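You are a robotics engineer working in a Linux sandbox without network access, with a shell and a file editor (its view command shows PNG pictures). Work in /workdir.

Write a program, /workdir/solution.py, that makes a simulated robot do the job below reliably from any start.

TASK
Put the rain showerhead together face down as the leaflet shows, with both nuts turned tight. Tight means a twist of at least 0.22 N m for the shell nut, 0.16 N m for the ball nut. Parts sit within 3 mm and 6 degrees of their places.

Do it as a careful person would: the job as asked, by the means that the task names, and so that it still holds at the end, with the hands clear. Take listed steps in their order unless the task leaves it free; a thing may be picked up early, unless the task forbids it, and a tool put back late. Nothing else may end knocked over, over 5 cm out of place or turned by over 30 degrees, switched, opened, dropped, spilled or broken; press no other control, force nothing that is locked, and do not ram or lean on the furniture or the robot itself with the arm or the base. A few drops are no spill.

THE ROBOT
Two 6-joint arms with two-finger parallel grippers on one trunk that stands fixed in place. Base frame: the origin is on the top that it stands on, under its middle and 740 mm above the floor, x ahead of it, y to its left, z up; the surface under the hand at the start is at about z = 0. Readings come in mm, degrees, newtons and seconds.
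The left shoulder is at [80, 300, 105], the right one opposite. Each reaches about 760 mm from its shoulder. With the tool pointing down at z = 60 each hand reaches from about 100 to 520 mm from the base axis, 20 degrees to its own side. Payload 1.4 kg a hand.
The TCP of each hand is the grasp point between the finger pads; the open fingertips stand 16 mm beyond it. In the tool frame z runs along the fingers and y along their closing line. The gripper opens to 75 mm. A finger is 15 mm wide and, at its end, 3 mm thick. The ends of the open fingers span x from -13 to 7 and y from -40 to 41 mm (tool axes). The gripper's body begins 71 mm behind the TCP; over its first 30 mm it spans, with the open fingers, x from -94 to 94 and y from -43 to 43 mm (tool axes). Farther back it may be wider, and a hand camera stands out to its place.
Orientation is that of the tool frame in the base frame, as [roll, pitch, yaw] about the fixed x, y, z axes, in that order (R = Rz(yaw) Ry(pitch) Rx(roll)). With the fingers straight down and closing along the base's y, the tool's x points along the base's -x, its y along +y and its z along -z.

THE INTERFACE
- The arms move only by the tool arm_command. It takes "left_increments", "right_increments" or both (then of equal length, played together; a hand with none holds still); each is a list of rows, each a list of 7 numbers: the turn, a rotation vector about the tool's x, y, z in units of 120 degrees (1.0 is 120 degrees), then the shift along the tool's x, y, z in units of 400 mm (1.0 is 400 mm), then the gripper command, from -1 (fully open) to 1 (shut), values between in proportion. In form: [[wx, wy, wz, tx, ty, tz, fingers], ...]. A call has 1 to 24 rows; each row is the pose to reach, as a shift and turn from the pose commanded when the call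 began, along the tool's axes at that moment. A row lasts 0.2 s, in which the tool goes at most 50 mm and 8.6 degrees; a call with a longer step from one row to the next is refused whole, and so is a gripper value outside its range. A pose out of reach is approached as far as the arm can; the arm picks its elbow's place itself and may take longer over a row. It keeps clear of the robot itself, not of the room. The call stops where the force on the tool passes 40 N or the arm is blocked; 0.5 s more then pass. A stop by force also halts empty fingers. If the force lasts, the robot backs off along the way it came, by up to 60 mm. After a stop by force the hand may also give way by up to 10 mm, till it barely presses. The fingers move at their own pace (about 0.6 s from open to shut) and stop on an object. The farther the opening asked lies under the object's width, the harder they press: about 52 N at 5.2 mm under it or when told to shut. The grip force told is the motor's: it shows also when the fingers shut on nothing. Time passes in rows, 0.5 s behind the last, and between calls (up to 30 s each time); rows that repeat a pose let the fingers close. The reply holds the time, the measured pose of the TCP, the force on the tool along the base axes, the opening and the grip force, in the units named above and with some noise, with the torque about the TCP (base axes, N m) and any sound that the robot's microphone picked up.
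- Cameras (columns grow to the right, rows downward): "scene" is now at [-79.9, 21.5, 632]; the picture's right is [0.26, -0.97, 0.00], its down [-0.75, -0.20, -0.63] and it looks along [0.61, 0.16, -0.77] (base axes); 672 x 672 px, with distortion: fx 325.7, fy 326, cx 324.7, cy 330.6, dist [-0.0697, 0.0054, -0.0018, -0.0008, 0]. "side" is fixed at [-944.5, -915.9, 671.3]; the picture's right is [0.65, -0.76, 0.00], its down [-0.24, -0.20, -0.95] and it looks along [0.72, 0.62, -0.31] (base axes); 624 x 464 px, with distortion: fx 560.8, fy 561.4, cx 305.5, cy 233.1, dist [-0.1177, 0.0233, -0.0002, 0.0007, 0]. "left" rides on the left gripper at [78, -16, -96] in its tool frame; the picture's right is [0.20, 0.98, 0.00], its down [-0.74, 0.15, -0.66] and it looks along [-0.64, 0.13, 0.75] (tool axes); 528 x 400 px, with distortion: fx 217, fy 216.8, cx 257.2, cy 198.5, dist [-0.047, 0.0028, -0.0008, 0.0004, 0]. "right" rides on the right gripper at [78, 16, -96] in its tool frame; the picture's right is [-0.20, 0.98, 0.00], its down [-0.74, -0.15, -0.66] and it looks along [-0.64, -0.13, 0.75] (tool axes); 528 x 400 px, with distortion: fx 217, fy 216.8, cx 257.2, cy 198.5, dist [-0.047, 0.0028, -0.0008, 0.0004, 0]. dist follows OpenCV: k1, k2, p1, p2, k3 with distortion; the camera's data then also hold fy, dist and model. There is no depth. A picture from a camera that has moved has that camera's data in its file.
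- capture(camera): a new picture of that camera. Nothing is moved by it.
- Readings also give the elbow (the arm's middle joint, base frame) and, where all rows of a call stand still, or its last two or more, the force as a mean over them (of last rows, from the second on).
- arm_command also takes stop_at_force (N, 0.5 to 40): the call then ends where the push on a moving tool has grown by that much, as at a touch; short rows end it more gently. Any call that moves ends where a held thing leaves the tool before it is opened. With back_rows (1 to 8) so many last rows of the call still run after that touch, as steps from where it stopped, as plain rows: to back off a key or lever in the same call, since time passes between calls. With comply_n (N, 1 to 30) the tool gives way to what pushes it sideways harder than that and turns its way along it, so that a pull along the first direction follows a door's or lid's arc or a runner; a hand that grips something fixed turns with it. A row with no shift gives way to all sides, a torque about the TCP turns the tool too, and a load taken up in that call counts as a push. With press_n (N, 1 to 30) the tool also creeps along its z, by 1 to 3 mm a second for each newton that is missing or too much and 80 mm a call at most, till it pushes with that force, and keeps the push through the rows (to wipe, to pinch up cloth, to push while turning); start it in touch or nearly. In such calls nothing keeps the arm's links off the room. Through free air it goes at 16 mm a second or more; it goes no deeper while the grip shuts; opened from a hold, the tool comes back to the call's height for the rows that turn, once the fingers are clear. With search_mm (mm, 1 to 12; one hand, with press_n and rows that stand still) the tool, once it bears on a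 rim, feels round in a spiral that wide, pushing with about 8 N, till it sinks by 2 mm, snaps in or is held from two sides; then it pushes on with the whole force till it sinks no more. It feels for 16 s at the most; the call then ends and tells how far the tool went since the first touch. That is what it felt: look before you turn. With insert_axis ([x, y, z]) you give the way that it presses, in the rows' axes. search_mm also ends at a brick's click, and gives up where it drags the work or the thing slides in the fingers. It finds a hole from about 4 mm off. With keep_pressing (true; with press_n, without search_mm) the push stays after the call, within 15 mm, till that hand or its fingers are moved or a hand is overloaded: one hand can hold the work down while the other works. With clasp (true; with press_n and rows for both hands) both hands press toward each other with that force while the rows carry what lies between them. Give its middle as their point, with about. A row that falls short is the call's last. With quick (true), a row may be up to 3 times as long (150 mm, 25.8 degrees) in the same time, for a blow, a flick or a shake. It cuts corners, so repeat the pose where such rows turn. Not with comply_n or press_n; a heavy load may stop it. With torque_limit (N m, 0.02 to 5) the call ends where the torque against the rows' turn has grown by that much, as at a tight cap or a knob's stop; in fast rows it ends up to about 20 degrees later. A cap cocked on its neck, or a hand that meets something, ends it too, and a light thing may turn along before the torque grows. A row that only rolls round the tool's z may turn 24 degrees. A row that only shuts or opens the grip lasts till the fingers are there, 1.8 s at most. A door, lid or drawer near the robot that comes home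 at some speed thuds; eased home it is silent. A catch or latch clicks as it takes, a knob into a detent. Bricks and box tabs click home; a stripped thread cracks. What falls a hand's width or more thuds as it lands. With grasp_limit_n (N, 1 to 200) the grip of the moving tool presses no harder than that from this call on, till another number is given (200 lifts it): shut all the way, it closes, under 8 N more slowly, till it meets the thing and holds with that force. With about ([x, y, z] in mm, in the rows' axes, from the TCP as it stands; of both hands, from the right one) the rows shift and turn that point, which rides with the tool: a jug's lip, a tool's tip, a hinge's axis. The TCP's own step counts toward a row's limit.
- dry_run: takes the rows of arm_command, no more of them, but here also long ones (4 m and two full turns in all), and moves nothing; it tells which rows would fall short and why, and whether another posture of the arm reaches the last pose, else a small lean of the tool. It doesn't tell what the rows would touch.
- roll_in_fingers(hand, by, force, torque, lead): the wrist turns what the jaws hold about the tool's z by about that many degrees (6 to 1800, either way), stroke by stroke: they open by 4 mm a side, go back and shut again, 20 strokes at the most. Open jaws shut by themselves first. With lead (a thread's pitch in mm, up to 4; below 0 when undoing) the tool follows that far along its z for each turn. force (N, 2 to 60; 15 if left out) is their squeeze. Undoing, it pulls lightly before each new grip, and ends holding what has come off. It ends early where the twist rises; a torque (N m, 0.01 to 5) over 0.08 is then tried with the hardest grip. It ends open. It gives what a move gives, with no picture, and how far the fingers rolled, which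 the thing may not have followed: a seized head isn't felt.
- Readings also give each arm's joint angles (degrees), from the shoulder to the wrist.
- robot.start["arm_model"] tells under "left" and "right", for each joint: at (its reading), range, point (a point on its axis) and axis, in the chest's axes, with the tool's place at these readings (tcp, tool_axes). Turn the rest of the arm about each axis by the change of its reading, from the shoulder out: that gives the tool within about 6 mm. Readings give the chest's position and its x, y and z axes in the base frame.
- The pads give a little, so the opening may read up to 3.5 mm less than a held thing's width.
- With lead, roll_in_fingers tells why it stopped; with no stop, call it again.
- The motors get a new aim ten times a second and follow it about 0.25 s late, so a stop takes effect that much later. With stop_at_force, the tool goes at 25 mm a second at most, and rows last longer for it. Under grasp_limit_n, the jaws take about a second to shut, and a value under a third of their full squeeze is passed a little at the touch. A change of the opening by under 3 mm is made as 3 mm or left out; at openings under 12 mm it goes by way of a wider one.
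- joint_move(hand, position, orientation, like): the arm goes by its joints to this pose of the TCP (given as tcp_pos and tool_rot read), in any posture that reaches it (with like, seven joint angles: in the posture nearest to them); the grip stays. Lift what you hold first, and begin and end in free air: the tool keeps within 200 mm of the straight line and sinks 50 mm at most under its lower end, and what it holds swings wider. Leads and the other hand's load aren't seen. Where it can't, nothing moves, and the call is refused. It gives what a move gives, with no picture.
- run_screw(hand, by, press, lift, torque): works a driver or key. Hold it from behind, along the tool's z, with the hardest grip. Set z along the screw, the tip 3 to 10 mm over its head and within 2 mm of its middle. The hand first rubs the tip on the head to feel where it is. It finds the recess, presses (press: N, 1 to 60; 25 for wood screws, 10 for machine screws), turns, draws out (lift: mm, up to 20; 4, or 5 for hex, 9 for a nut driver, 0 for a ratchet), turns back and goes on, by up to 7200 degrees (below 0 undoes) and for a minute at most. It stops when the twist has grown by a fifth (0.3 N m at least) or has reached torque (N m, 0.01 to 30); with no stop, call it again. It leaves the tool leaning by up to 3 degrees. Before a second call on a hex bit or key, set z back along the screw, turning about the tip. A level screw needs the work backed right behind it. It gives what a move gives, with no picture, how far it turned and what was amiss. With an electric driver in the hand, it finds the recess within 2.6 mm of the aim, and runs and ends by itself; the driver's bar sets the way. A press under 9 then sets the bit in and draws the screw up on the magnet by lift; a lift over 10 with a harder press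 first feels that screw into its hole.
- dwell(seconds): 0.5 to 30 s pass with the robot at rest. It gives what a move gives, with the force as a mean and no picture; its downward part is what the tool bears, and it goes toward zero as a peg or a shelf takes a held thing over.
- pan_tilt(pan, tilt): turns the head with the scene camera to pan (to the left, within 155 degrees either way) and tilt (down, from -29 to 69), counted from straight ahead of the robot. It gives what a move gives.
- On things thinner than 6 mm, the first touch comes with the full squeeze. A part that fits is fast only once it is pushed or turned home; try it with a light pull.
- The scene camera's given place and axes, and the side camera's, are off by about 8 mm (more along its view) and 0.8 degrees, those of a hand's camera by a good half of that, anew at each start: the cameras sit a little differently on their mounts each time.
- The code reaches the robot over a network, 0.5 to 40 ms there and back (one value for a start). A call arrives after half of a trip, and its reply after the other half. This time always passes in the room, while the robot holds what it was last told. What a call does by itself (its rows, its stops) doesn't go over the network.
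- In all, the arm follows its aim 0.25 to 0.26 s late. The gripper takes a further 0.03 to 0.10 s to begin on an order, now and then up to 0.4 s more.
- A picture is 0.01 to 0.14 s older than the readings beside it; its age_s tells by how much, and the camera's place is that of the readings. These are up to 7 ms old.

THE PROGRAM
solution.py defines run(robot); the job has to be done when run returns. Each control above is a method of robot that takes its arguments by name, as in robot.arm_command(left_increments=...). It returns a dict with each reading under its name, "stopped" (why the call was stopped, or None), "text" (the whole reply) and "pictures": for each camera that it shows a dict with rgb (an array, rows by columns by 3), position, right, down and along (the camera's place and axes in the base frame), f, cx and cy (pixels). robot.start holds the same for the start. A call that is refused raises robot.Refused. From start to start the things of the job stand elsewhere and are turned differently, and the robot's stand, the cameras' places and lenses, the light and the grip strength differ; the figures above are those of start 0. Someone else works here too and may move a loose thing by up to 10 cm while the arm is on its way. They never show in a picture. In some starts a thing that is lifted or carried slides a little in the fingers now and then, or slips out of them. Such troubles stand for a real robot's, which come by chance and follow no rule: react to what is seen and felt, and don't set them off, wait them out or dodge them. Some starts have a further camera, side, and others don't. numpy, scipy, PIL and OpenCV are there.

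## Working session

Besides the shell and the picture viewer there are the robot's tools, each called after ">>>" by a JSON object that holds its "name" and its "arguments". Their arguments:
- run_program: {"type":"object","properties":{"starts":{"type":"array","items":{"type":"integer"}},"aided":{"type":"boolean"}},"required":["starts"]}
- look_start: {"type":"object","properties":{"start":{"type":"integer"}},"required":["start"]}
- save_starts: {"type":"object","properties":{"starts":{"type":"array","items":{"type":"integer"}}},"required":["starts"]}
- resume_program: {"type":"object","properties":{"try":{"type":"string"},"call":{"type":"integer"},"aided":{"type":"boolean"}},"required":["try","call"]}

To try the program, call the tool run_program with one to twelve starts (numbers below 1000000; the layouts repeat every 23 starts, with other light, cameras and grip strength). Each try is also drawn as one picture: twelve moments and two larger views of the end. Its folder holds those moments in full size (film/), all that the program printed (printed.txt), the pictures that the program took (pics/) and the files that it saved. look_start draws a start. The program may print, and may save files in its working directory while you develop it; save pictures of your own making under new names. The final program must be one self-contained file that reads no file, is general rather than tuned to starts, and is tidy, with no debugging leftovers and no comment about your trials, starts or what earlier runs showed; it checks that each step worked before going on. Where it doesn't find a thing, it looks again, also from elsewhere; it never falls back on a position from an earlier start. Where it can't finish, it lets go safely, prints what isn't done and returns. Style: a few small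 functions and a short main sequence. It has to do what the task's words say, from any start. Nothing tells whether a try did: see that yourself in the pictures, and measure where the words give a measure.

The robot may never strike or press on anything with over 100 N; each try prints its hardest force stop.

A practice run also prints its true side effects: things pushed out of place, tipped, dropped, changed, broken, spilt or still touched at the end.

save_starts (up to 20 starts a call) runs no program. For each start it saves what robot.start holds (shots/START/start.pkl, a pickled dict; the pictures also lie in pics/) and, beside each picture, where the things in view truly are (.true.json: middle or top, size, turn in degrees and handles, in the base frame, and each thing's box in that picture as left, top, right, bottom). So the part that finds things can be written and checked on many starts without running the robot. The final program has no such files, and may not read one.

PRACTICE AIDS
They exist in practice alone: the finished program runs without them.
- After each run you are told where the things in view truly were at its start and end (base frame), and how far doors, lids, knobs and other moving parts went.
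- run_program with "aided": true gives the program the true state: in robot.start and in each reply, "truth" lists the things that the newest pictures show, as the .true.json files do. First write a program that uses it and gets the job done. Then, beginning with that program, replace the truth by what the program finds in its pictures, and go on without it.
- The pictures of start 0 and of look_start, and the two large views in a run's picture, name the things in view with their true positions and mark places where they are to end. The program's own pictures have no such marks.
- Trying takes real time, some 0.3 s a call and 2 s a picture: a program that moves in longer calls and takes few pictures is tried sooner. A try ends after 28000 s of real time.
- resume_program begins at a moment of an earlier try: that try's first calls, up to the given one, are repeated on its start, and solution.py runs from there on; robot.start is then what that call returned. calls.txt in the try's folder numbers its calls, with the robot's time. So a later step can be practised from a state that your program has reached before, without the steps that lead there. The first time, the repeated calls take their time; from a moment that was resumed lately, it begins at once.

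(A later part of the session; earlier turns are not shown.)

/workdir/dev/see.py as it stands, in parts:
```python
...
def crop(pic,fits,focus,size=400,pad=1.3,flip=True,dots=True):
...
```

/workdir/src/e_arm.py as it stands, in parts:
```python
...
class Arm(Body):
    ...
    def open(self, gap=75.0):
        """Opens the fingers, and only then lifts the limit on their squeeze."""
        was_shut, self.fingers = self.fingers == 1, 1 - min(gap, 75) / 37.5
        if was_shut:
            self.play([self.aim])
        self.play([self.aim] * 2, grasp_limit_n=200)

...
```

View /workdir/runs/064_start143/film.png

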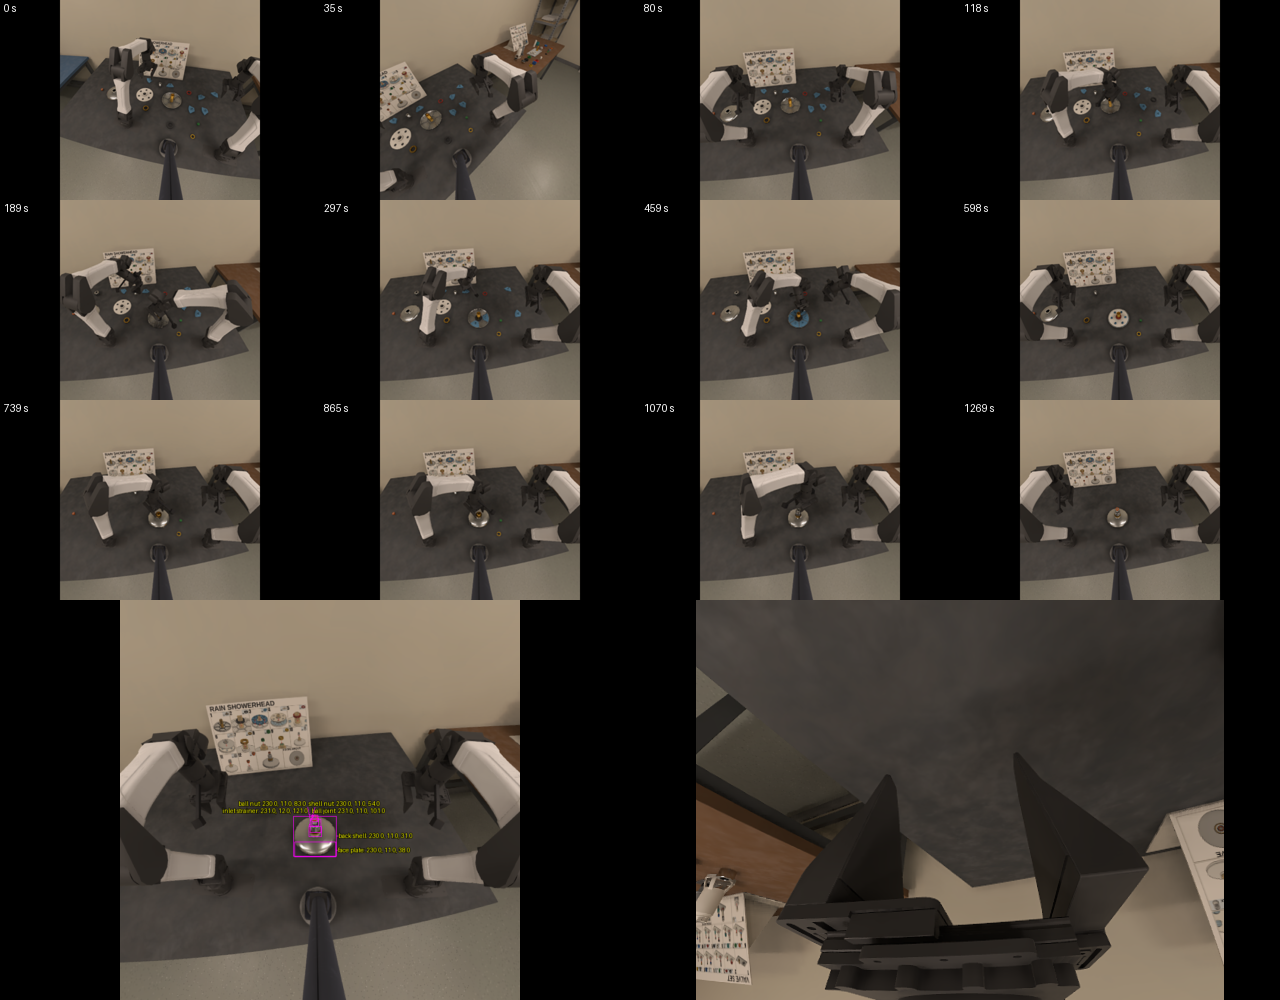

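```bash
cd /workdir; awk '$2>545 && $2<640' runs/064_start143/calls.txt | tr '\n' ';' | cut -c1-2600; echo; ls runs/064_start143/pics | grep png | sed -n 125,165p | tr '\n' ' '; sed -n 260,460p src/h_assembly.py
```

```text
463 545.7 s arm_command;464 545.7 s capture;465 545.7 s capture;466 547.6 s arm_command;467 547.6 s capture;468 547.7 s capture;469 549.2 s arm_command;470 550.3 s arm_command;471 551.5 s arm_command;472 552.6 s arm_command;473 553.7 s arm_command;474 555.2 s arm_command;475 555.2 s capture;476 555.3 s capture;477 556.6 s arm_command;478 557.5 s arm_command;479 559.2 s arm_command;480 559.3 s capture;481 559.3 s capture;482 563.5 s dry_run;483 566.0 s arm_command;484 568.1 s arm_command;485 568.4 s dry_run;486 570.9 s arm_command;487 570.9 s capture;488 571.0 s capture;489 572.7 s arm_command;490 574.0 s arm_command;491 575.3 s arm_command;492 576.5 s arm_command;493 577.6 s arm_command;494 578.7 s arm_command;495 579.8 s arm_command;496 583.2 s arm_command;497 584.8 s arm_command;498 585.5 s joint_move;499 586.5 s arm_command;500 586.5 s dry_run;501 589.0 s arm_command;502 589.8 s joint_move;503 590.7 s arm_command;504 593.2 s arm_command;505 594.5 s arm_command;506 594.6 s dry_run;507 597.3 s arm_command;508 598.3 s pan_tilt;509 598.3 s capture;510 598.6 s dry_run;511 600.7 s arm_command;512 601.0 s dry_run;513 603.1 s arm_command;514 603.1 s capture;515 603.2 s capture;516 607.4 s dry_run;517 609.5 s arm_command;518 609.6 s dry_run;519 611.7 s arm_command;520 611.8 s dry_run;521 611.9 s dry_run;522 614.2 s arm_command;523 615.1 s arm_command;524 615.1 s capture;525 616.9 s arm_command;526 616.9 s capture;527 618.1 s arm_command;528 619.2 s arm_command;529 620.8 s arm_command;530 622.3 s arm_command;531 623.4 s arm_command;532 625.4 s arm_command;533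 626.7 s arm_command;534 626.7 s capture;535 626.8 s dry_run;536 630.8 s arm_command;537 634.5 s arm_command;538 634.7 s dry_run;539 637.7 s arm_command;540 637.7 s capture;541 637.7 s capture;542 639.8 s arm_command;

436_left.png 437_right.png 444_left.png 445_right.png 450_left.png 452_left.png 458_left.png 465_left.png 466_right.png 469_left.png 470_right.png 472_left.png 473_right.png 475_left.png 476_right.png 483_left.png 484_right.png 492_right.png 494_right.png 503_right.png 509_right.png 510_left.png 512_right.png 513_left.png 520_right.png 521_left.png 525_right.png 526_left.png 532_right.png 533_left.png 555_scene.png 560_right.png 561_left.png 570_left.png 572_left.png 580_left.png 587_left.png 588_right.png 591_left.png 592_right.png 598_left.png     """Takes hold again of a part that has stuck on its way, and brings it down."""
    grasp = choose_grasp(part, (15, 25, 0), lambda arm, held: 0)
    if not grasp.arm:
        raise Trouble(f"the {part.name} is out of reach")
    arm = take_hold(part, grasp)
    watch(other_arm(arm), step.mouth)
    look_at_work(arm, 1.5)
    slide_home(arm, step, bearing(nearest_place(step, part.seen_from(part.world.plate)[0], 0)[:3, 0]))
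    let_go(arm, part.world.plate)
    inspect(arm, part, step)


def over_stem(arm, twist, height):
    """The tool pose that points straight down the stem, with the fingertips at that height."""
    centre = arm.world.plate.position() * [1, 1, 0]
    return pointing(centre + UP * height, bearing(centre - arm.base) + twist) @ pose(-TIP)


def come_over_stem(world, gap, twist, height):
    """Brings the nearer hand over the stem, with the fingers that far apart, and gives it."""
    arm = min(world.arms, key=lambda arm: norm((arm.position() - world.plate.position())[:2]))
    rest(other_arm(arm))
    arm.rise(height + 15)
    arm.fingers = 1 - gap / 37.5
    arm.travel(over_stem(arm, twist, height))
    return arm


def push_seal(seal, step):
    """Pushes the tight seal down the stem with a fingertip on either side."""
    arm = come_over_stem(seal.world, 29, 0, 95)
    watch(other_arm(arm), step.mouth)
    for force in (22, 30):
        look_at_work(arm, 1)
        arm.poise(over_stem(arm, 0, seal.T[2, 3] + 8), TIP, 5, 0.5)
        T = over_stem(arm, 0, step.seat + 8)
        arm.straight(T, 5, free=False)
        left = arm.press(T, TIP, force)
        seal.reset(pose(UP * (step.seat + max(left, 0))), [0.3, 0.3, 2, 3, 3, 0], seal.parent)
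        if left < 1:
            break
    arm.open(50)
    inspect(arm, seal, step)


def turning(arm, twist, height):
    """The joint angles on the way round the stem to that twist."""
    start = wrap(bearing(-arm.pose()[:3, 0]) - bearing(arm.world.plate.position() - arm.base))
    twists = np.linspace(start, twist, int(abs(twist - start) / 10) + 2)
    return [arm.joints_to(over_stem(arm, each, height)) for each in twists]


def wring(arm, twist, height, force):
    """Turns the hand round the stem while it presses down; gives the torque that it meets."""
    path = turning(arm, twist, height)
    arm.bear_down(path, force)
    return (path[-1] - arm.q)[5] * STIFFNESS[5] - WRIST_DRAG


def screw(nut, step):
    """Turns the nut home and tight, stroke by stroke. Pressed on the table, the work holds against it."""
    world, grip, torques = nut.world, GRIPS[nut.name], [0]
    arm = come_over_stem(world, grip.width + grip.play, 0, step.mouth + 10)
    for force in [12] * 9 + [20] * 3:
        arm.follow(turning(arm, 100, max(nut.T[2, 3] + grip.height + 7, apply(arm.pose(), TIP)[2])))
        jostled(world, 2.5)
        if not arm.look(nut, *world.done):
            raise Trouble(f"the {nut.name} is out of sight")
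        close_on(arm, nut, bearing(world.plate.position() - arm.base) + 100, 0)
        for twist in (35, -30, -100):
            if min(torques[-2:]) < step.torque:
                torques.append(wring(arm, twist, nut.T[2, 3] + grip.height, force))
        arm.relax()
        arm.open(grip.width + grip.play)
        nut.reset(pose(UP * max(nut.T[2, 3] - 0.7, step.seat)), [0.2, 0.2, 0.7, 0.5, 0.5, 0], world.plate)
        if min(torques[-2:]) >= step.torque:
            arm.rise(step.mouth + 30)
            arm.follow(turning(arm, 0, step.mouth + 15))
            watch(other_arm(arm), step.mouth)
            jostled(world, 5)
            return inspect(arm, nut, step)
    raise Trouble(f"the {nut.name} does not get tight")


def next_part(world, step):
    return min((part for part in world.parts if part.name == step.name and part not in world.done),
               key=lambda part: (not part.known, norm(part.position() - WORK_SPOT)))


def fit(part, step):
    world = part.world
    make_ready(part)
    if not has_entered(part, step):
        put_on(part, step)
    elif is_stuck(part, step):
        ease_home(part, step)
    if has_entered(part, step) and not is_stuck(part, step):
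        if part.name == "stem seal" and not is_home(part, step):
            push_seal(part, step)
        elif step.torque:
            screw(part, step)
    if not is_home(part, step):
        raise Trouble(f"the {part.name} does not sit right")
    seat = upright(UP * step.seat, bearing(part.T[:3, 0])) @ pose([step.beside, 0, 0])
    part.assume(world.plate, seat, [0.4, 0.4 + step.beside, 0.3, 0.5, 0.5, ANY])
    world.done.append(part)
    if part.name == "back shell":
        world.plate.shape = face_plate(covered=True)


def set_up(world):
    """Clears the work spot and brings the face plate there."""
    plate = world.plate
    make_ready(plate)
    stem_is_free = not any("nut" in part.name for part in world.assembly())
    if stem_is_free and norm(plate.position() - WORK_SPOT) > (55 if world.done else 30):
        for part in world.parts[1:]:
            if not part.parent and norm(part.position() - WORK_SPOT) < 95 + part.shape.radius:
                make_ready(part)
                put_aside(part)
        move(plate, {arm: (0, WORK_SPOT) for arm in world.arms})


def empty_hand(arm, step):
    """Leaves what the hand holds on its place or on the table, and withdraws."""
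    world = arm.world
    if arm.load and not grips(arm, arm.load):
        arm.unload().forget()
    if arm.load and arm.load.name == step.name and has_entered(arm.load, step):
        let_go(arm, world.plate)
    if not arm.load:
        arm.open(arm.gap + 12)
    arm.rise(160 if norm((arm.position() - world.plate.position())[:2]) < 80 else 70)
    if arm.load:
        set_down(arm, free_spot(arm, arm.load)[1])
    rest(arm)


def empty_hands(world, step):
    """Gives whether both hands are empty and clear. One that can't get away tries again after the other."""
    waiting = sorted(world.arms, key=lambda arm: bool(arm.load))
    for arm in waiting * 3:
        with suppress(Trouble):
            if arm in waiting:
                empty_hand(arm, step)
                waiting.remove(arm)
    return not waiting


def recover(world, step):
    """Empties both hands and finds whatever has gone astray."""
    if not empty_hands(world, step):
        raise Trouble("the hands are not clear")
    if world.done:
        world.head.pan(0)
        world.head.look(max(world.assembly(), key=lambda part: part.shape.radius + min(part.position()[2], 20)))
    scan_from_head(world)
    lost = [part for part in world.parts if part.name == step.name and part not in world.done
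            and (part.parent or part.fallen or not part.known)
            and norm((part.left_at - world.plate.position())[:2]) < 100]
    if lost and world.plate.known and norm(world.plate.position() - WORK_SPOT) < 80:
        for arm in world.arms:
            watch(arm, step.mouth)
        with suppress(Trouble):
            look_at_work(arm, 2)
            realign(world)
            find_in_place(lost[0], step)
    search(world)


def carry_out(world, step):
    for attempt in range(9):
        try:
            if attempt:
                recover(world, step)
            if world.table is None:
                survey(world)
            set_up(world)
            fit(next_part(world, step), step)
            return True
        except (Trouble, world.head.robot.Refused) as trouble:
            print(f"{step.name}: {trouble}")
    return False


def run(robot):
    world = World()
    world.head = Head(world, robot)
    world.arms = [Arm(world, robot, hand) for hand in BASES]
    for index, step in enumerate(STEPS):
        if not carry_out(world, step):
            print("Not fitted:", ", ".join(step.name for step in STEPS[index:]))
            break
    if not empty_hands(world, step):
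        print("The hands are not clear.")
```

```bash
cd /workdir; python - <<'E'
from PIL import Image
names=["532_right","533_left","560_right","561_left"]
ims=[Image.open(f"runs/064_start143/pics/{n}.png").convert("RGB") for n in names]
W,H=ims[0].size
o=Image.new("RGB",(W*2,H*2))
for i,m in enumerate(ims): o.paste(m,((i%2)*W,(i//2)*H))
o=o.resize((int(W*2*1.4),int(H*2*1.4)),Image.LANCZOS)
o.save("/tmp/seal143.png")
E
grep -n "def face_plate" -A32 src/*.py | cut -c1-150 | head -50; grep -n "def straight" -A22 src/*.py | cut -d- -f3- | head -40;  grep -n "def press" -A28 src/*.py | cut -d- -f3- | head -50
```

```text
src/b_shapes.py:131:def face_plate(covered=False):
src/b_shapes.py-132-    rows = [(35, 11), (46, 17), (56, 7), (56, 20), (65, 10), (65, 21)]
src/b_shapes.py-133-    sector = sixfold(mirrored(*[dot(r, angle, 3.3) for r, angle in rows]), dot(46, 0, 3.3), dot(65, 0, 3.3),
src/b_shapes.py-134-                     stroke(heading(30) * 30 + UP * 8.6, heading(30) * 68 + UP * 8.6, 6, BRIGHT_LINE))
src/b_shapes.py-135-    face = [sector, circle(73.7, 12.9, BRIGHT_LINE), circle(26.3, 8.9, BRIGHT_LINE), circle(13, 3.3), circle(13, 46.1)]
src/b_shapes.py-136-    profile = [(0, 0), (75, 0), (75, 13), (72, 13), (72, 3), (13, 3), (13, 76), (10, 76), (10, 70), (0, 70)]
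src/b_shapes.py-137-    stem = [circle(12.5, 75.6), circle(10.1, 75.5)]
src/b_shapes.py-138-    return Shape(profile, marks=stem) if covered else Shape(profile, marks=stem + face, period=60)
src/b_shapes.py-139-
src/b_shapes.py-140-
src/b_shapes.py-141-def nozzle_pad():
src/b_shapes.py-142-    """The origin is under the boss and x points to the plate's rim."""
src/b_shapes.py-143-    inner, outer = np.array([-19.8, 13.4, 0]), np.array([13, 32.5, 0])
src/b_shapes.py-144-    marks = [circle(3.8, 19.5)]
src/b_shapes.py-145-    for z in (0.8, 8.4):
src/b_shapes.py-146-        arc = circle(70, z, centre=(-47.7, 0, 0), span=54)[::2]
src/b_shapes.py-147-        marks += [arc, mirrored(stroke(inner + UP * z, outer + UP * z, 9),
src/b_shapes.py-148-                                stroke(inner + UP * z, inner * [1, 0, 0] + UP * z, 3))]
src/b_shapes.py-149-    plan = np.vstack([arc[:, :3] * [1, 1, 0], inner, outer, inner * [1, -1, 0], outer * [1, -1, 0]])
src/b_shapes.py-150-    slab = Block(np.vstack([plan + UP * 0.8, plan + UP * 8.4]))
src/b_shapes.py-151-    return Shape([(3, 8), (6.2, 8), (6.2, 18), (3.8, 19.5)], "blue", marks, slab=slab, period=360)
src/b_shapes.py-152-
src/b_shapes.py-153-
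src/b_shapes.py-154-def spreader_disc():
src/b_shapes.py-155-    holes = sixfold(circle(7.9, 4.3, centre=(48, 0, 0)))
src/b_shapes.py-156-    profile = [(13.5, 1.4), (69.0, 1.4), (69.0, 4.0), (19.8, 4.0), (19.8, 14.1), (13.5, 14.1)]
src/b_shapes.py-157-    return Shape(profile, "white", extra=[holes], period=60)
src/b_shapes.py-158-
src/b_shapes.py-159-
src/b_shapes.py-160-def back_shell():
src/b_shapes.py-161-    dome = [(21 + 54 * k, 23.4 - (23.4 - 5.0) * k ** 2.6) for k in np.linspace(1, 0, 19)]
src/b_shapes.py-162-    profile = [(72, 0), (75, 0), *dome, (21, 34.3), (13.3, 34.3), (13.3, 20)]
src/b_shapes.py-163-    return Shape(profile, marks=[circle(75.1, 5.0), circle(21, 23.4), circle(21, 34.3), circle(13.3, 34.3)])
src/e_arm.py:216:    def straight(self, T, pace=12.0, free=True):
        start = self.pose()
        change = difference(start, T)
        count = int(max(norm(change[:3]) / pace, norm(change[3:]) / 6)) + 2
        self.follow([self.joints_to(nudged(start, change * (k + 1) / count)) for k in range(count)], free)

    def lifted(self, q, height):
        """Joint angles with the TCP at least that high: straight above, or else by leaning back."""
        T = forward(q)
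        rise = height - T[2, 3]
        if rise < 5:
            return q
        higher = joints_for(above(T, rise))
        if spare_travel(higher) > 3 and higher[2] > 25:
            return higher
        return self.lifted(q - [0, 4, 0, 1, 0, 0], height)

    def drawn_in(self, q, reach):
        """Joint angles with the hand drawn in to about that reach, to swing round."""
        T = forward(q)
        ways = np.arange(norm(T[:2, 3]) - reach, 45, -20)
        nearer = [joints_for(pose(-heading(bearing(T[:3, 3])) * way) @ T) for way in ways]
        return next((each for each in nearer if each[2] < 145), q)
src/e_arm.py:314:    def pressing(self, q, point, force):
        """How far the aim has to lie beyond q for a point of the tool to press down with that force."""
        heights = [apply(self.pose_at(q + step), point)[2] for step in np.eye(7, 6)]
        return -force * np.degrees(np.subtract(heights[:6], heights[6])) / 1000 / STIFFNESS

    def bear_down(self, path, force):
        """Goes through joint angles while the fingertips press down with that force."""
        aims = [self.led(q, np.sign(q - before)) + self.pressing(q, TIP, force) for before, q in zip(path, path[1:])]
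        self.play(aims + aims[-1:], quick=True)

    def relax(self):
        self.play(np.linspace(self.aim, self.led(self.q, 0), 4)[1:], quick=True)

src/e_arm.py:327:    def press(self, T, point, force):
        """Presses down toward T and eases off; gives the height left."""
        q = self.joints_to(T)
        aims = list(np.linspace(self.aim, self.led(q, 0) + self.pressing(q, point, force), 6))
        self.play(aims[1:] + aims[-1:], quick=True)
        left = self.height_over(T, point)
        self.relax()
        return left

    def open(self, gap=75.0):
        """Opens the fingers, and only then lifts the limit on their squeeze."""
        was_shut, self.fingers = self.fingers == 1, 1 - min(gap, 75) / 37.5
        if was_shut:
            self.play([self.aim])
        self.play([self.aim] * 2, grasp_limit_n=200)

    def unload(self):
        part, self.load = self.load, None
        part.left_at = part.position()
        return part

    def shut(self, force):
        self.fingers = 1.0
        self.play([self.aim] * 3, grasp_limit_n=force)


def rest(arm):
    facing = -5 * arm.inward
    T = pointing(arm.base + heading(facing) * 190 + UP * 140, facing, 10)
```

View /tmp/seal143.png

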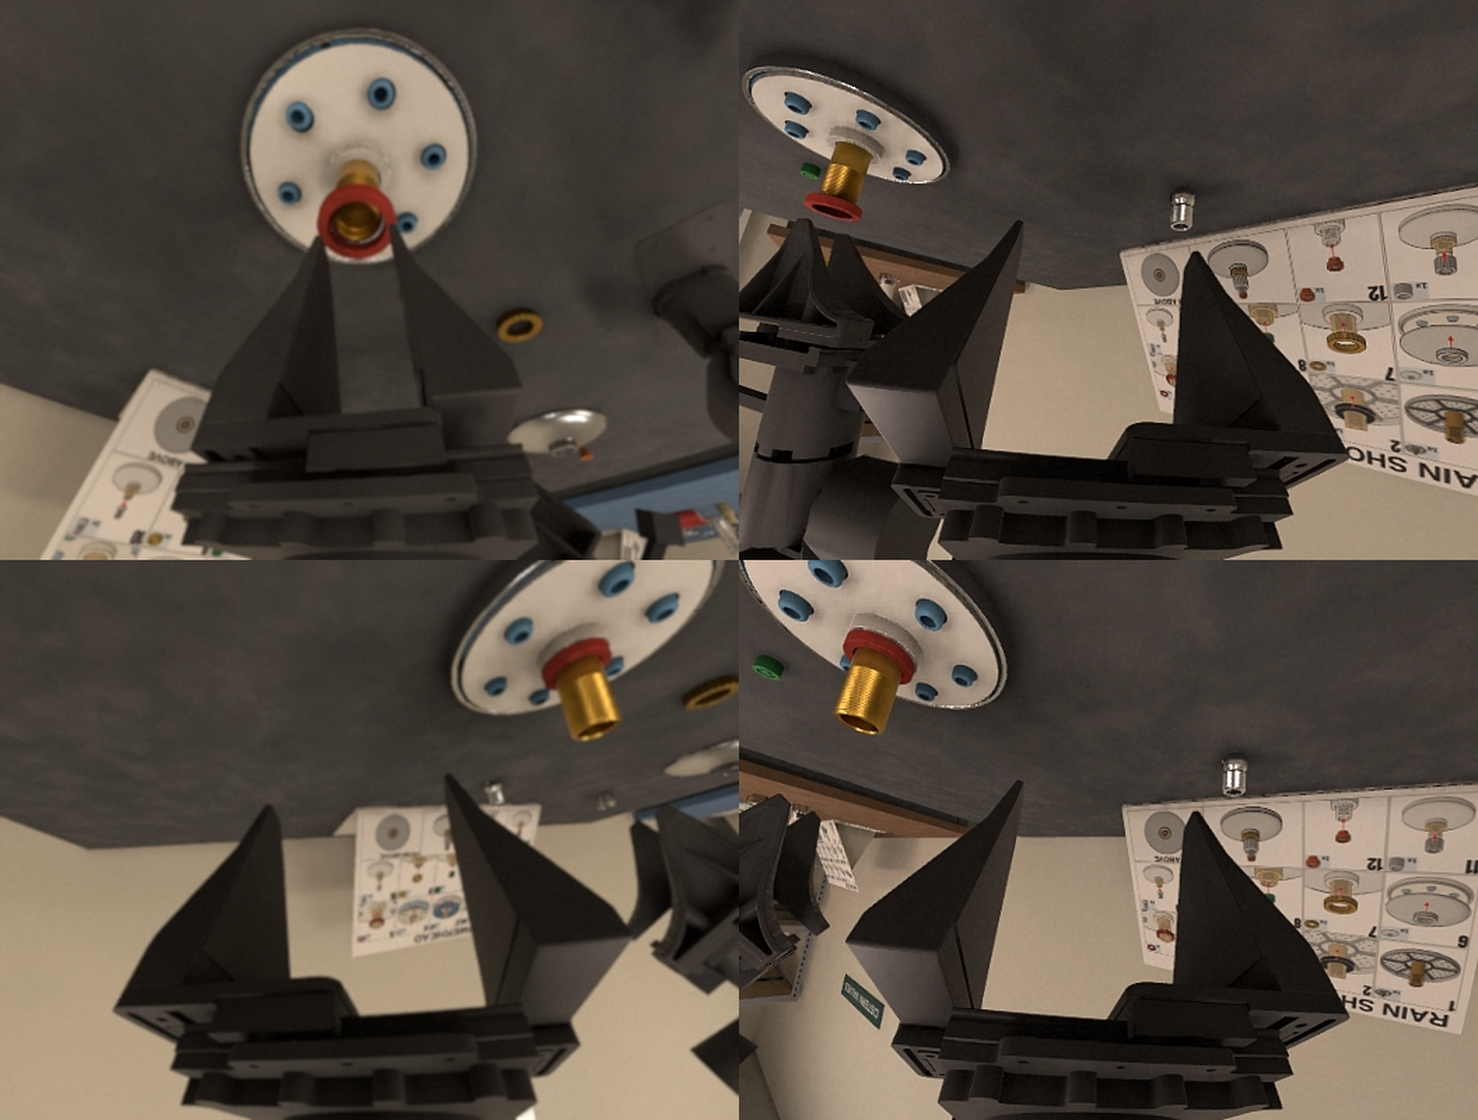

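```bash
cd /workdir; grep -n pan_tilt runs/064_start142/calls.txt | cut -d: -f2 | tr '\n' ';'; echo; ls runs/064_start142/pics | grep scene.png | tr '\n' ' '; python - <<'E'
from PIL import Image, ImageDraw
import glob,os
fs=sorted(glob.glob("runs/064_start142/pics/*.png"),key=lambda f:int(os.path.basename(f).split("_")[0]))
print(len(fs))
print([os.path.basename(f)[:-4] for f in fs if 560<int(os.path.basename(f).split("_")[0])<860])
E
```

```text
13 13.3 s pan_tilt;15 18.2 s pan_tilt;17 23.2 s pan_tilt;41 54.0 s pan_tilt;237 272.9 s pan_tilt;320 362.3 s pan_tilt;322 363.5 s pan_tilt;478 535.5 s pan_tilt;480 536.7 s pan_tilt;628 719.5 s pan_tilt;658 757.0 s pan_tilt;660 758.2 s pan_tilt;662 759.8 s pan_tilt;664 762.0 s pan_tilt;700 806.9 s pan_tilt;702 808.1 s pan_tilt;704 809.8 s pan_tilt;706 811.9 s pan_tilt;756 875.9 s pan_tilt;758 877.1 s pan_tilt;
000_scene.png 016_scene.png 018_scene.png 021_scene.png 049_scene.png 269_scene.png 357_scene.png 359_scene.png 522_scene.png 524_scene.png 677_scene.png 707_scene.png 709_scene.png 711_scene.png 713_scene.png 750_scene.png 752_scene.png 754_scene.png 756_scene.png 807_scene.png 809_scene.png 287
['561_left', '562_right', '564_left', '565_right', '568_left', '569_right', '571_left', '572_right', '580_left', '581_right', '588_right', '590_right', '596_right', '601_right', '602_left', '617_right', '618_left', '629_right', '630_left', '635_right', '636_left', '642_right', '643_left', '649_right', '650_left', '677_scene', '682_right', '683_left', '692_right', '694_right', '707_scene', '709_scene', '711_scene', '713_scene', '718_right', '719_left', '729_right', '731_right', '750_scene', '752_scene', '754_scene', '756_scene', '761_right', '762_left', '772_left', '773_right', '781_left', '782_right', '789_left', '791_left', '797_left',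 '807_scene', '809_scene', '813_left', '815_left', '818_left', '820_left', '826_left', '832_left', '833_right', '835_left', '836_right', '853_left', '854_right', '856_left', '857_right']
```

```bash
cd /workdir; python - <<'E'
from PIL import Image, ImageDraw
names=["629_right","630_left","635_right","636_left","642_right","643_left","649_right","650_left","682_right","683_left","692_right","694_right","718_right","731_right","761_right","762_left"]
ims=[Image.open(f"runs/064_start142/pics/{n}.png").convert("RGB").crop((60,0,460,240)) for n in names]
W,H=ims[0].size
o=Image.new("RGB",(W*4,H*4))
for i,m in enumerate(ims):
    if "left" in names[i]: m=Image.open(f"runs/064_start142/pics/{names[i]}.png").convert("RGB").crop((0,0,400,240))
    if names[i] in("682_right","718_right","761_right"): m=Image.open(f"runs/064_start142/pics/{names[i]}.png").convert("RGB").crop((128,0,528,240))
    ImageDraw.Draw(m).text((4,225),names[i],fill="yellow"); o.paste(m,((i%4)*W,(i//4)*H))
o.save("/tmp/seal142.png")
E
awk '$1>585 && $1<630' runs/064_start142/calls.txt | tr '\n' ';' | cut -c1-1500
```

```text
586 663.8 s arm_command;587 665.3 s arm_command;588 665.4 s capture;589 665.4 s capture;590 669.2 s dry_run;591 671.8 s arm_command;592 673.5 s arm_command;593 673.8 s dry_run;594 676.3 s arm_command;595 676.3 s capture;596 676.4 s capture;597 678.0 s arm_command;598 679.4 s arm_command;599 682.8 s arm_command;600 684.5 s arm_command;601 685.6 s arm_command;602 685.7 s capture;603 685.7 s capture;604 687.4 s arm_command;605 688.7 s arm_command;606 690.1 s arm_command;607 691.4 s arm_command;608 692.6 s arm_command;609 693.7 s arm_command;610 694.9 s arm_command;611 696.0 s arm_command;612 697.2 s arm_command;613 698.3 s arm_command;614 699.5 s arm_command;615 700.6 s arm_command;616 701.8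 s arm_command;617 702.9 s arm_command;618 706.0 s arm_command;619 707.5 s arm_command;620 708.3 s joint_move;621 709.2 s arm_command;622 709.3 s dry_run;623 711.8 s arm_command;624 713.2 s arm_command;625 715.6 s arm_command;626 715.7 s dry_run;627 718.4 s arm_command;628 719.5 s pan_tilt;629 719.6 s capture;
```

View /tmp/seal142.png

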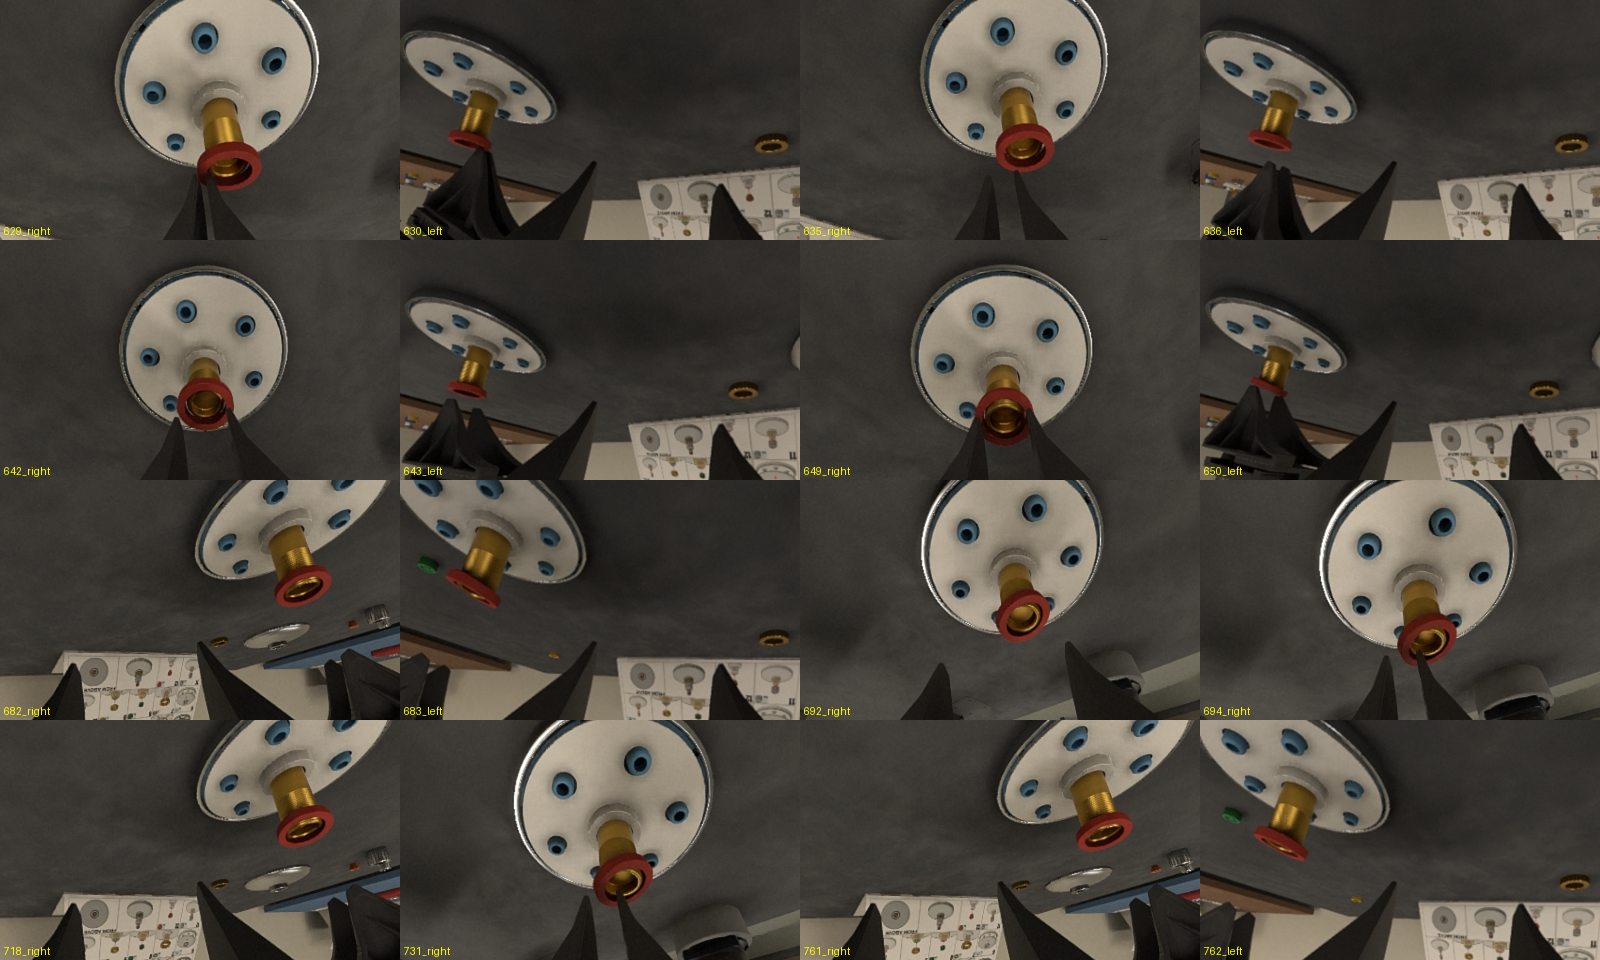

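>>> {"name": "run_program", "arguments": {"starts": [152,153,154,155,156,157]}}

```text
start 152: the program ran to its end; ended at 1505 s after 1303 calls; force stops 0; side effects: none; picture: runs/065_start152/film.png
truly, at the start (base frame, mm): face plate middle [436.0, 119.0, 38.0], turned -148.0 degrees; nozzle pad middle [332.0, 339.0, 10.0], turned -37.0 degrees; nozzle pad middle [363.0, 236.0, 10.0], turned 61.0 degrees; nozzle pad middle [378.0, -266.0, 10.0], turned 106.0 degrees; nozzle pad middle [325.0, -156.0, 10.0], turned 152.0 degrees; nozzle pad middle [299.0, -35.0, 10.0], turned 110.0 degrees; nozzle pad middle [155.0, -119.0, 10.0], turned 18.0 degrees; jet ring middle [196.0, -11.0, 4.0], turned -116.0 degrees; spreader disc middle [442.0, 438.0, 7.0], turned 11.0 degrees; stem seal middle [116.0, 85.0, 4.0], turned 62.0 degrees; back shell middle [822.0, 379.0, 17.0], turned 140.0 degrees; flow limiter middle [431.0, -35.0, 6.0], turned 148.0 degrees; ball seat middle [72.0, -60.0, 5.0], turned -12.0 degrees; ball joint middle [629.0, 438.0, 20.0], turned -111.0 degrees; inlet strainer middle [674.0, 508.0, 8.0], turned -144.0 degrees; shell nut middle [556.0, 222.0, 5.0], turned 67.0 degrees
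truly, at the end (base frame, mm): face plate middle [230.0, 18.0, 38.0], turned -8.0 degrees; nozzle pad middle [211.0, 63.0, 13.0], turned 111.0 degrees; nozzle pad middle [199.0, -22.0, 13.0], turned -129.0 degrees; nozzle pad middle [261.0, 56.0, 13.0], turned 51.0 degrees; nozzle pad middle [279.0, 11.0, 13.0], turned -9.0 degrees; nozzle pad middle [248.0, -28.0, 13.0], turned -68.0 degrees; nozzle pad middle [181.0, 25.0, 13.0], turned 172.0 degrees; jet ring middle [229.0, 17.0, 7.0], turned 55.0 degrees; spreader disc middle [229.0, 18.0, 19.0], turned 112.0 degrees; stem seal middle [230.0, 17.0, 30.0], turned -101.0 degrees; back shell middle [230.0, 18.0, 31.0], turned -107.0 degrees; flow limiter middle [230.0, 17.0, 74.0], turned 65.0 degrees; ball seat middle [229.0, 17.0, 81.0], turned -136.0 degrees; ball joint middle [229.0, 17.0, 101.0], turned 114.0 degrees; inlet strainer middle [228.0, 17.0, 121.0], turned 143.0 degrees; shell nut middle [230.0, 18.0, 54.0], turned 170.0 degrees
nozzle pad: the nozzle pad is not where it was
ball joint: the ball joint is not where it was

start 153: the program ran to its end; ended at 1288 s after 1041 calls; force stops 0; side effects: none; picture: runs/065_start153/film.png
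truly, at the start (base frame, mm): face plate middle [327.0, 81.0, 38.0], turned -2.0 degrees; nozzle pad middle [433.0, 256.0, 10.0], turned -163.0 degrees; nozzle pad middle [312.0, -149.0, 10.0], turned 77.0 degrees; nozzle pad middle [274.0, -61.0, 10.0], turned -16.0 degrees; nozzle pad middle [88.0, 95.0, 10.0], turned 70.0 degrees; nozzle pad middle [127.0, -186.0, 10.0], turned -97.0 degrees; nozzle pad middle [464.0, -261.0, 10.0], turned 22.0 degrees; jet ring middle [543.0, 179.0, 4.0], turned 107.0 degrees; spreader disc middle [252.0, 379.0, 7.0], turned -49.0 degrees; stem seal middle [566.0, -182.0, 4.0], turned 99.0 degrees; back shell middle [528.0, 552.0, 17.0], turned 41.0 degrees; flow limiter middle [470.0, 33.0, 6.0], turned -48.0 degrees; ball seat middle [488.0, -60.0, 5.0], turned -54.0 degrees; ball joint middle [609.0, 273.0, 20.0], turned 122.0 degrees; inlet strainer middle [393.0, 378.0, 8.0], turned 55.0 degrees; shell nut middle [591.0, 353.0, 5.0], turned 39.0 degrees
truly, at the end (base frame, mm): face plate middle [230.0, 13.0, 38.0], turned 162.0 degrees; nozzle pad middle [267.0, 46.0, 13.0], turned 42.0 degrees; nozzle pad middle [240.0, -34.0, 13.0], turned -79.0 degrees; nozzle pad middle [193.0, -19.0, 13.0], turned -138.0 degrees; nozzle pad middle [277.0, -2.0, 13.0], turned -19.0 degrees; nozzle pad middle [183.0, 29.0, 13.0], turned 162.0 degrees; nozzle pad middle [220.0, 62.0, 13.0], turned 103.0 degrees; jet ring middle [230.0, 14.0, 7.0], turned -109.0 degrees; spreader disc middle [230.0, 14.0, 19.0], turned 42.0 degrees; stem seal middle [230.0, 14.0, 30.0], turned -30.0 degrees; back shell middle [229.0, 14.0, 31.0], turned 151.0 degrees; flow limiter middle [229.0, 14.0, 74.0], turned 175.0 degrees; ball seat middle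 [229.0, 14.0, 81.0], turned -130.0 degrees; ball joint middle [230.0, 14.0, 101.0], turned -38.0 degrees; inlet strainer middle [230.0, 14.0, 121.0], turned -14.0 degrees; shell nut middle [230.0, 13.0, 54.0], turned 155.0 degrees
shell nut: the shell nut is not where it was

start 154: the program ran to its end; ended at 1435 s after 1162 calls; force stops 0; side effects: none; picture: runs/065_start154/film.png
truly, at the start (base frame, mm): face plate middle [441.0, 211.0, 38.0], turned 47.0 degrees; nozzle pad middle [391.0, -45.0, 10.0], turned 157.0 degrees; nozzle pad middle [126.0, -39.0, 10.0], turned -145.0 degrees; nozzle pad middle [274.0, -23.0, 10.0], turned 145.0 degrees; nozzle pad middle [568.0, 116.0, 10.0], turned 36.0 degrees; nozzle pad middle [232.0, 114.0, 10.0], turned 97.0 degrees; nozzle pad middle [241.0, -133.0, 10.0], turned -152.0 degrees; jet ring middle [335.0, 72.0, 4.0], turned 81.0 degrees; spreader disc middle [281.0, 395.0, 7.0], turned -117.0 degrees; stem seal middle [458.0, -72.0, 4.0], turned 124.0 degrees; back shell middle [681.0, 452.0, 17.0], turned -123.0 degrees; flow limiter middle [377.0, -129.0, 6.0], turned -6.0 degrees; ball seat middle [184.0, -194.0, 5.0], turned -174.0 degrees; ball joint middle [609.0, 216.0, 20.0], turned -154.0 degrees; inlet strainer middle [499.0, 360.0, 8.0], turned -30.0 degrees; shell nut middle [270.0, 242.0, 5.0], turned 84.0 degrees
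truly, at the end (base frame, mm): face plate middle [242.0, 6.0, 38.0], turned 169.0 degrees; nozzle pad middle [227.0, 53.0, 13.0], turned 108.0 degrees; nozzle pad middle [291.0, -3.0, 13.0], turned -12.0 degrees; nozzle pad middle [194.0, 16.0, 13.0], turned 169.0 degrees; nozzle pad middle [210.0, -32.0, 13.0], turned -130.0 degrees; nozzle pad middle [259.0, -41.0, 13.0], turned -70.0 degrees; nozzle pad middle [275.0, 43.0, 13.0], turned 50.0 degrees; jet ring middle [242.0, 6.0, 7.0], turned -153.0 degrees; spreader disc middle [243.0, 6.0, 19.0], turned -11.0 degrees; stem seal middle [243.0, 6.0, 30.0], turned -18.0 degrees; back shell middle [242.0, 6.0, 31.0], turned -10.0 degrees; flow limiter middle [242.0, 5.0, 74.0], turned -84.0 degrees; ball seat middle [242.0, 5.0, 81.0], turned 127.0 degrees; ball joint middle [242.0, 5.0, 101.0], turned 41.0 degrees; inlet strainer middle [242.0, 5.0, 121.0], turned -119.0 degrees; shell nut middle [242.0, 6.0, 54.0], turned -133.0 degrees
nozzle pad: the work is not where it was

start 155: the program ran to its end; ended at 1285 s after 1114 calls; force stops 1, the hardest at 71 N; side effects: none; picture: runs/065_start155/film.png
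truly, at the start (base frame, mm): face plate middle [396.0, 81.0, 38.0], turned -76.0 degrees; nozzle pad middle [386.0, -61.0, 10.0], turned -138.0 degrees; nozzle pad middle [199.0, -148.0, 10.0], turned -81.0 degrees; nozzle pad middle [516.0, -52.0, 10.0], turned 120.0 degrees; nozzle pad middle [375.0, 274.0, 10.0], turned 3.0 degrees; nozzle pad middle [212.0, 7.0, 10.0], turned -19.0 degrees; nozzle pad middle [422.0, -166.0, 10.0], turned -167.0 degrees; jet ring middle [518.0, 185.0, 4.0], turned 90.0 degrees; spreader disc middle [168.0, 170.0, 7.0], turned -167.0 degrees; stem seal middle [612.0, -318.0, 4.0], turned 89.0 degrees; back shell middle [275.0, 507.0, 17.0], turned 169.0 degrees; flow limiter middle [426.0, -295.0, 6.0], turned -57.0 degrees; ball seat middle [277.0, -159.0, 5.0], turned -63.0 degrees; ball joint middle [304.0, 237.0, 20.0], turned -53.0 degrees; inlet strainer middle [228.0, 332.0, 8.0], turned -21.0 degrees; shell nut middle [557.0, 84.0, 5.0], turned -38.0 degrees
truly, at the end (base frame, mm): face plate middle [233.0, 7.0, 38.0], turned 69.0 degrees; nozzle pad middle [283.0, 14.0, 13.0], turned 9.0 degrees; nozzle pad middle [252.0, 53.0, 13.0], turned 69.0 degrees; nozzle pad middle [215.0, -40.0, 13.0], turned -111.0 degrees; nozzle pad middle [185.0, 0.0, 13.0], turned -171.0 degrees; nozzle pad middle [203.0, 46.0, 13.0], turned 129.0 degrees; jet ring middle [232.0, 7.0, 7.0], turned -177.0 degrees; spreader disc middle [234.0, 7.0, 19.0], turned -53.0 degrees; stem seal middle [233.0, 7.0, 30.0], turned -39.0 degrees; back shell middle [233.0, 6.0, 31.0], turned -125.0 degrees; flow limiter middle [233.0, 7.0, 74.0], turned -113.0 degrees; ball seat middle [233.0, 6.0, 81.0], turned -141.0 degrees; ball joint middle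 [233.0, 7.0, 101.0], turned 143.0 degrees; inlet strainer middle [234.0, 7.0, 121.0], turned -130.0 degrees; shell nut middle [233.0, 7.0, 54.0], turned 82.0 degrees; ball nut middle [233.0, 7.0, 83.0], turned -8.0 degrees
spreader disc: the spreader disc is not where it was
stem seal: the right arm stopped: stopped in row 6 (right hand): the force on the tool passed its limit at 71 N (the readings are from after the stop); the commanded pose is now the measured one
ball joint: the ball joint does not sit right

start 156: the program ran to its end; ended at 1325 s after 1080 calls; force stops 0; side effects: none; picture: runs/065_start156/film.png
truly, at the start (base frame, mm): face plate middle [297.0, 252.0, 38.0], turned 179.0 degrees; nozzle pad middle [429.0, -8.0, 10.0], turned -165.0 degrees; nozzle pad middle [247.0, 20.0, 10.0], turned 160.0 degrees; nozzle pad middle [536.0, -122.0, 10.0], turned 158.0 degrees; nozzle pad middle [420.0, -115.0, 10.0], turned 47.0 degrees; nozzle pad middle [461.0, 116.0, 10.0], turned -28.0 degrees; nozzle pad middle [346.0, 7.0, 10.0], turned 79.0 degrees; jet ring middle [386.0, 439.0, 4.0], turned -130.0 degrees; spreader disc middle [117.0, 486.0, 7.0], turned -136.0 degrees; stem seal middle [442.0, 325.0, 4.0], turned -74.0 degrees; back shell middle [440.0, 711.0, 17.0], turned -2.0 degrees; flow limiter middle [539.0, 317.0, 6.0], turned -93.0 degrees; ball seat middle [75.0, 160.0, 5.0], turned -150.0 degrees; ball joint middle [277.0, 461.0, 20.0], turned 157.0 degrees; inlet strainer middle [119.0, 616.0, 8.0], turned -132.0 degrees; shell nut middle [386.0, 565.0, 5.0], turned -9.0 degrees
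truly, at the end (base frame, mm): face plate middle [237.0, -1.0, 38.0], turned -41.0 degrees; nozzle pad middle [284.0, 15.0, 13.0], turned 19.0 degrees; nozzle pad middle [191.0, -17.0, 13.0], turned -161.0 degrees; nozzle pad middle [274.0, -33.0, 13.0], turned -42.0 degrees; nozzle pad middle [247.0, 47.0, 13.0], turned 79.0 degrees; nozzle pad middle [227.0, -49.0, 13.0], turned -101.0 degrees; jet ring middle [237.0, -1.0, 7.0], turned -32.0 degrees; spreader disc middle [237.0, -1.0, 19.0], turned -103.0 degrees; stem seal middle [238.0, -2.0, 30.0], turned 43.0 degrees; back shell middle [238.0, -2.0, 31.0], turned 78.0 degrees; flow limiter middle [237.0, -2.0, 74.0], turned 116.0 degrees; ball seat middle [237.0, -1.0, 81.0], turned 118.0 degrees; ball joint middle [237.0, -1.0, 101.0], turned -28.0 degrees; inlet strainer middle [237.0, 0.0, 121.0], turned 78.0 degrees; shell nut middle [237.0, -1.0, 54.0], turned 62.0 degrees; ball nut middle [237.0, -1.0, 83.0], turned 38.0 degrees

start 157: the program ran to its end; ended at 1541 s after 1268 calls; force stops 0; side effects: none; picture: runs/065_start157/film.png
truly, at the start (base frame, mm): face plate middle [536.0, 242.0, 38.0], turned 54.0 degrees; nozzle pad middle [438.0, 357.0, 10.0], turned 43.0 degrees; nozzle pad middle [391.0, 175.0, 10.0], turned -131.0 degrees; nozzle pad middle [149.0, -79.0, 10.0], turned -75.0 degrees; nozzle pad middle [342.0, 105.0, 10.0], turned -18.0 degrees; nozzle pad middle [78.0, 155.0, 10.0], turned -87.0 degrees; nozzle pad middle [391.0, -211.0, 10.0], turned -15.0 degrees; jet ring middle [473.0, 101.0, 4.0], turned -58.0 degrees; spreader disc middle [224.0, 473.0, 7.0], turned 141.0 degrees; stem seal middle [404.0, 19.0, 4.0], turned -9.0 degrees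; back shell middle [740.0, 480.0, 17.0], turned -79.0 degrees; flow limiter middle [371.0, -77.0, 6.0], turned -68.0 degrees; ball seat middle [275.0, -27.0, 5.0], turned 80.0 degrees; ball joint middle [604.0, 118.0, 20.0], turned 39.0 degrees; inlet strainer middle [386.0, 319.0, 8.0], turned -6.0 degrees; shell nut middle [689.0, 328.0, 5.0], turned 68.0 degrees
truly, at the end (base frame, mm): face plate middle [230.0, 13.0, 38.0], turned 177.0 degrees; nozzle pad middle [252.0, -32.0, 13.0], turned -64.0 degrees; nozzle pad middle [280.0, 10.0, 13.0], turned -3.0 degrees; nozzle pad middle [258.0, 55.0, 13.0], turned 56.0 degrees; nozzle pad middle [181.0, 16.0, 13.0], turned 176.0 degrees; nozzle pad middle [208.0, 57.0, 13.0], turned 116.0 degrees; nozzle pad middle [204.0, -28.0, 13.0], turned -124.0 degrees; jet ring middle [230.0, 13.0, 7.0], turned 78.0 degrees; spreader disc middle [230.0, 13.0, 19.0], turned -124.0 degrees; stem seal middle [230.0, 12.0, 30.0], turned 155.0 degrees; back shell middle [230.0, 14.0, 31.0], turned 17.0 degrees; flow limiter middle [231.0, 14.0, 74.0], turned -171.0 degrees; ball seat middle [231.0, 14.0, 81.0], turned -28.0 degrees; ball joint middle [231.0, 14.0, 101.0], turned -93.0 degrees; inlet strainer middle [231.0, 14.0, 121.0], turned -87.0 degrees; shell nut middle [230.0, 13.0, 54.0], turned 177.0 degrees
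nozzle pad: the nozzle pad would not go in
ball joint: the ball joint is not where it was
ball joint: the left arm stopped: stopped in row 10 (left hand): the held thing left the tool; the commanded pose is now the measured one
```

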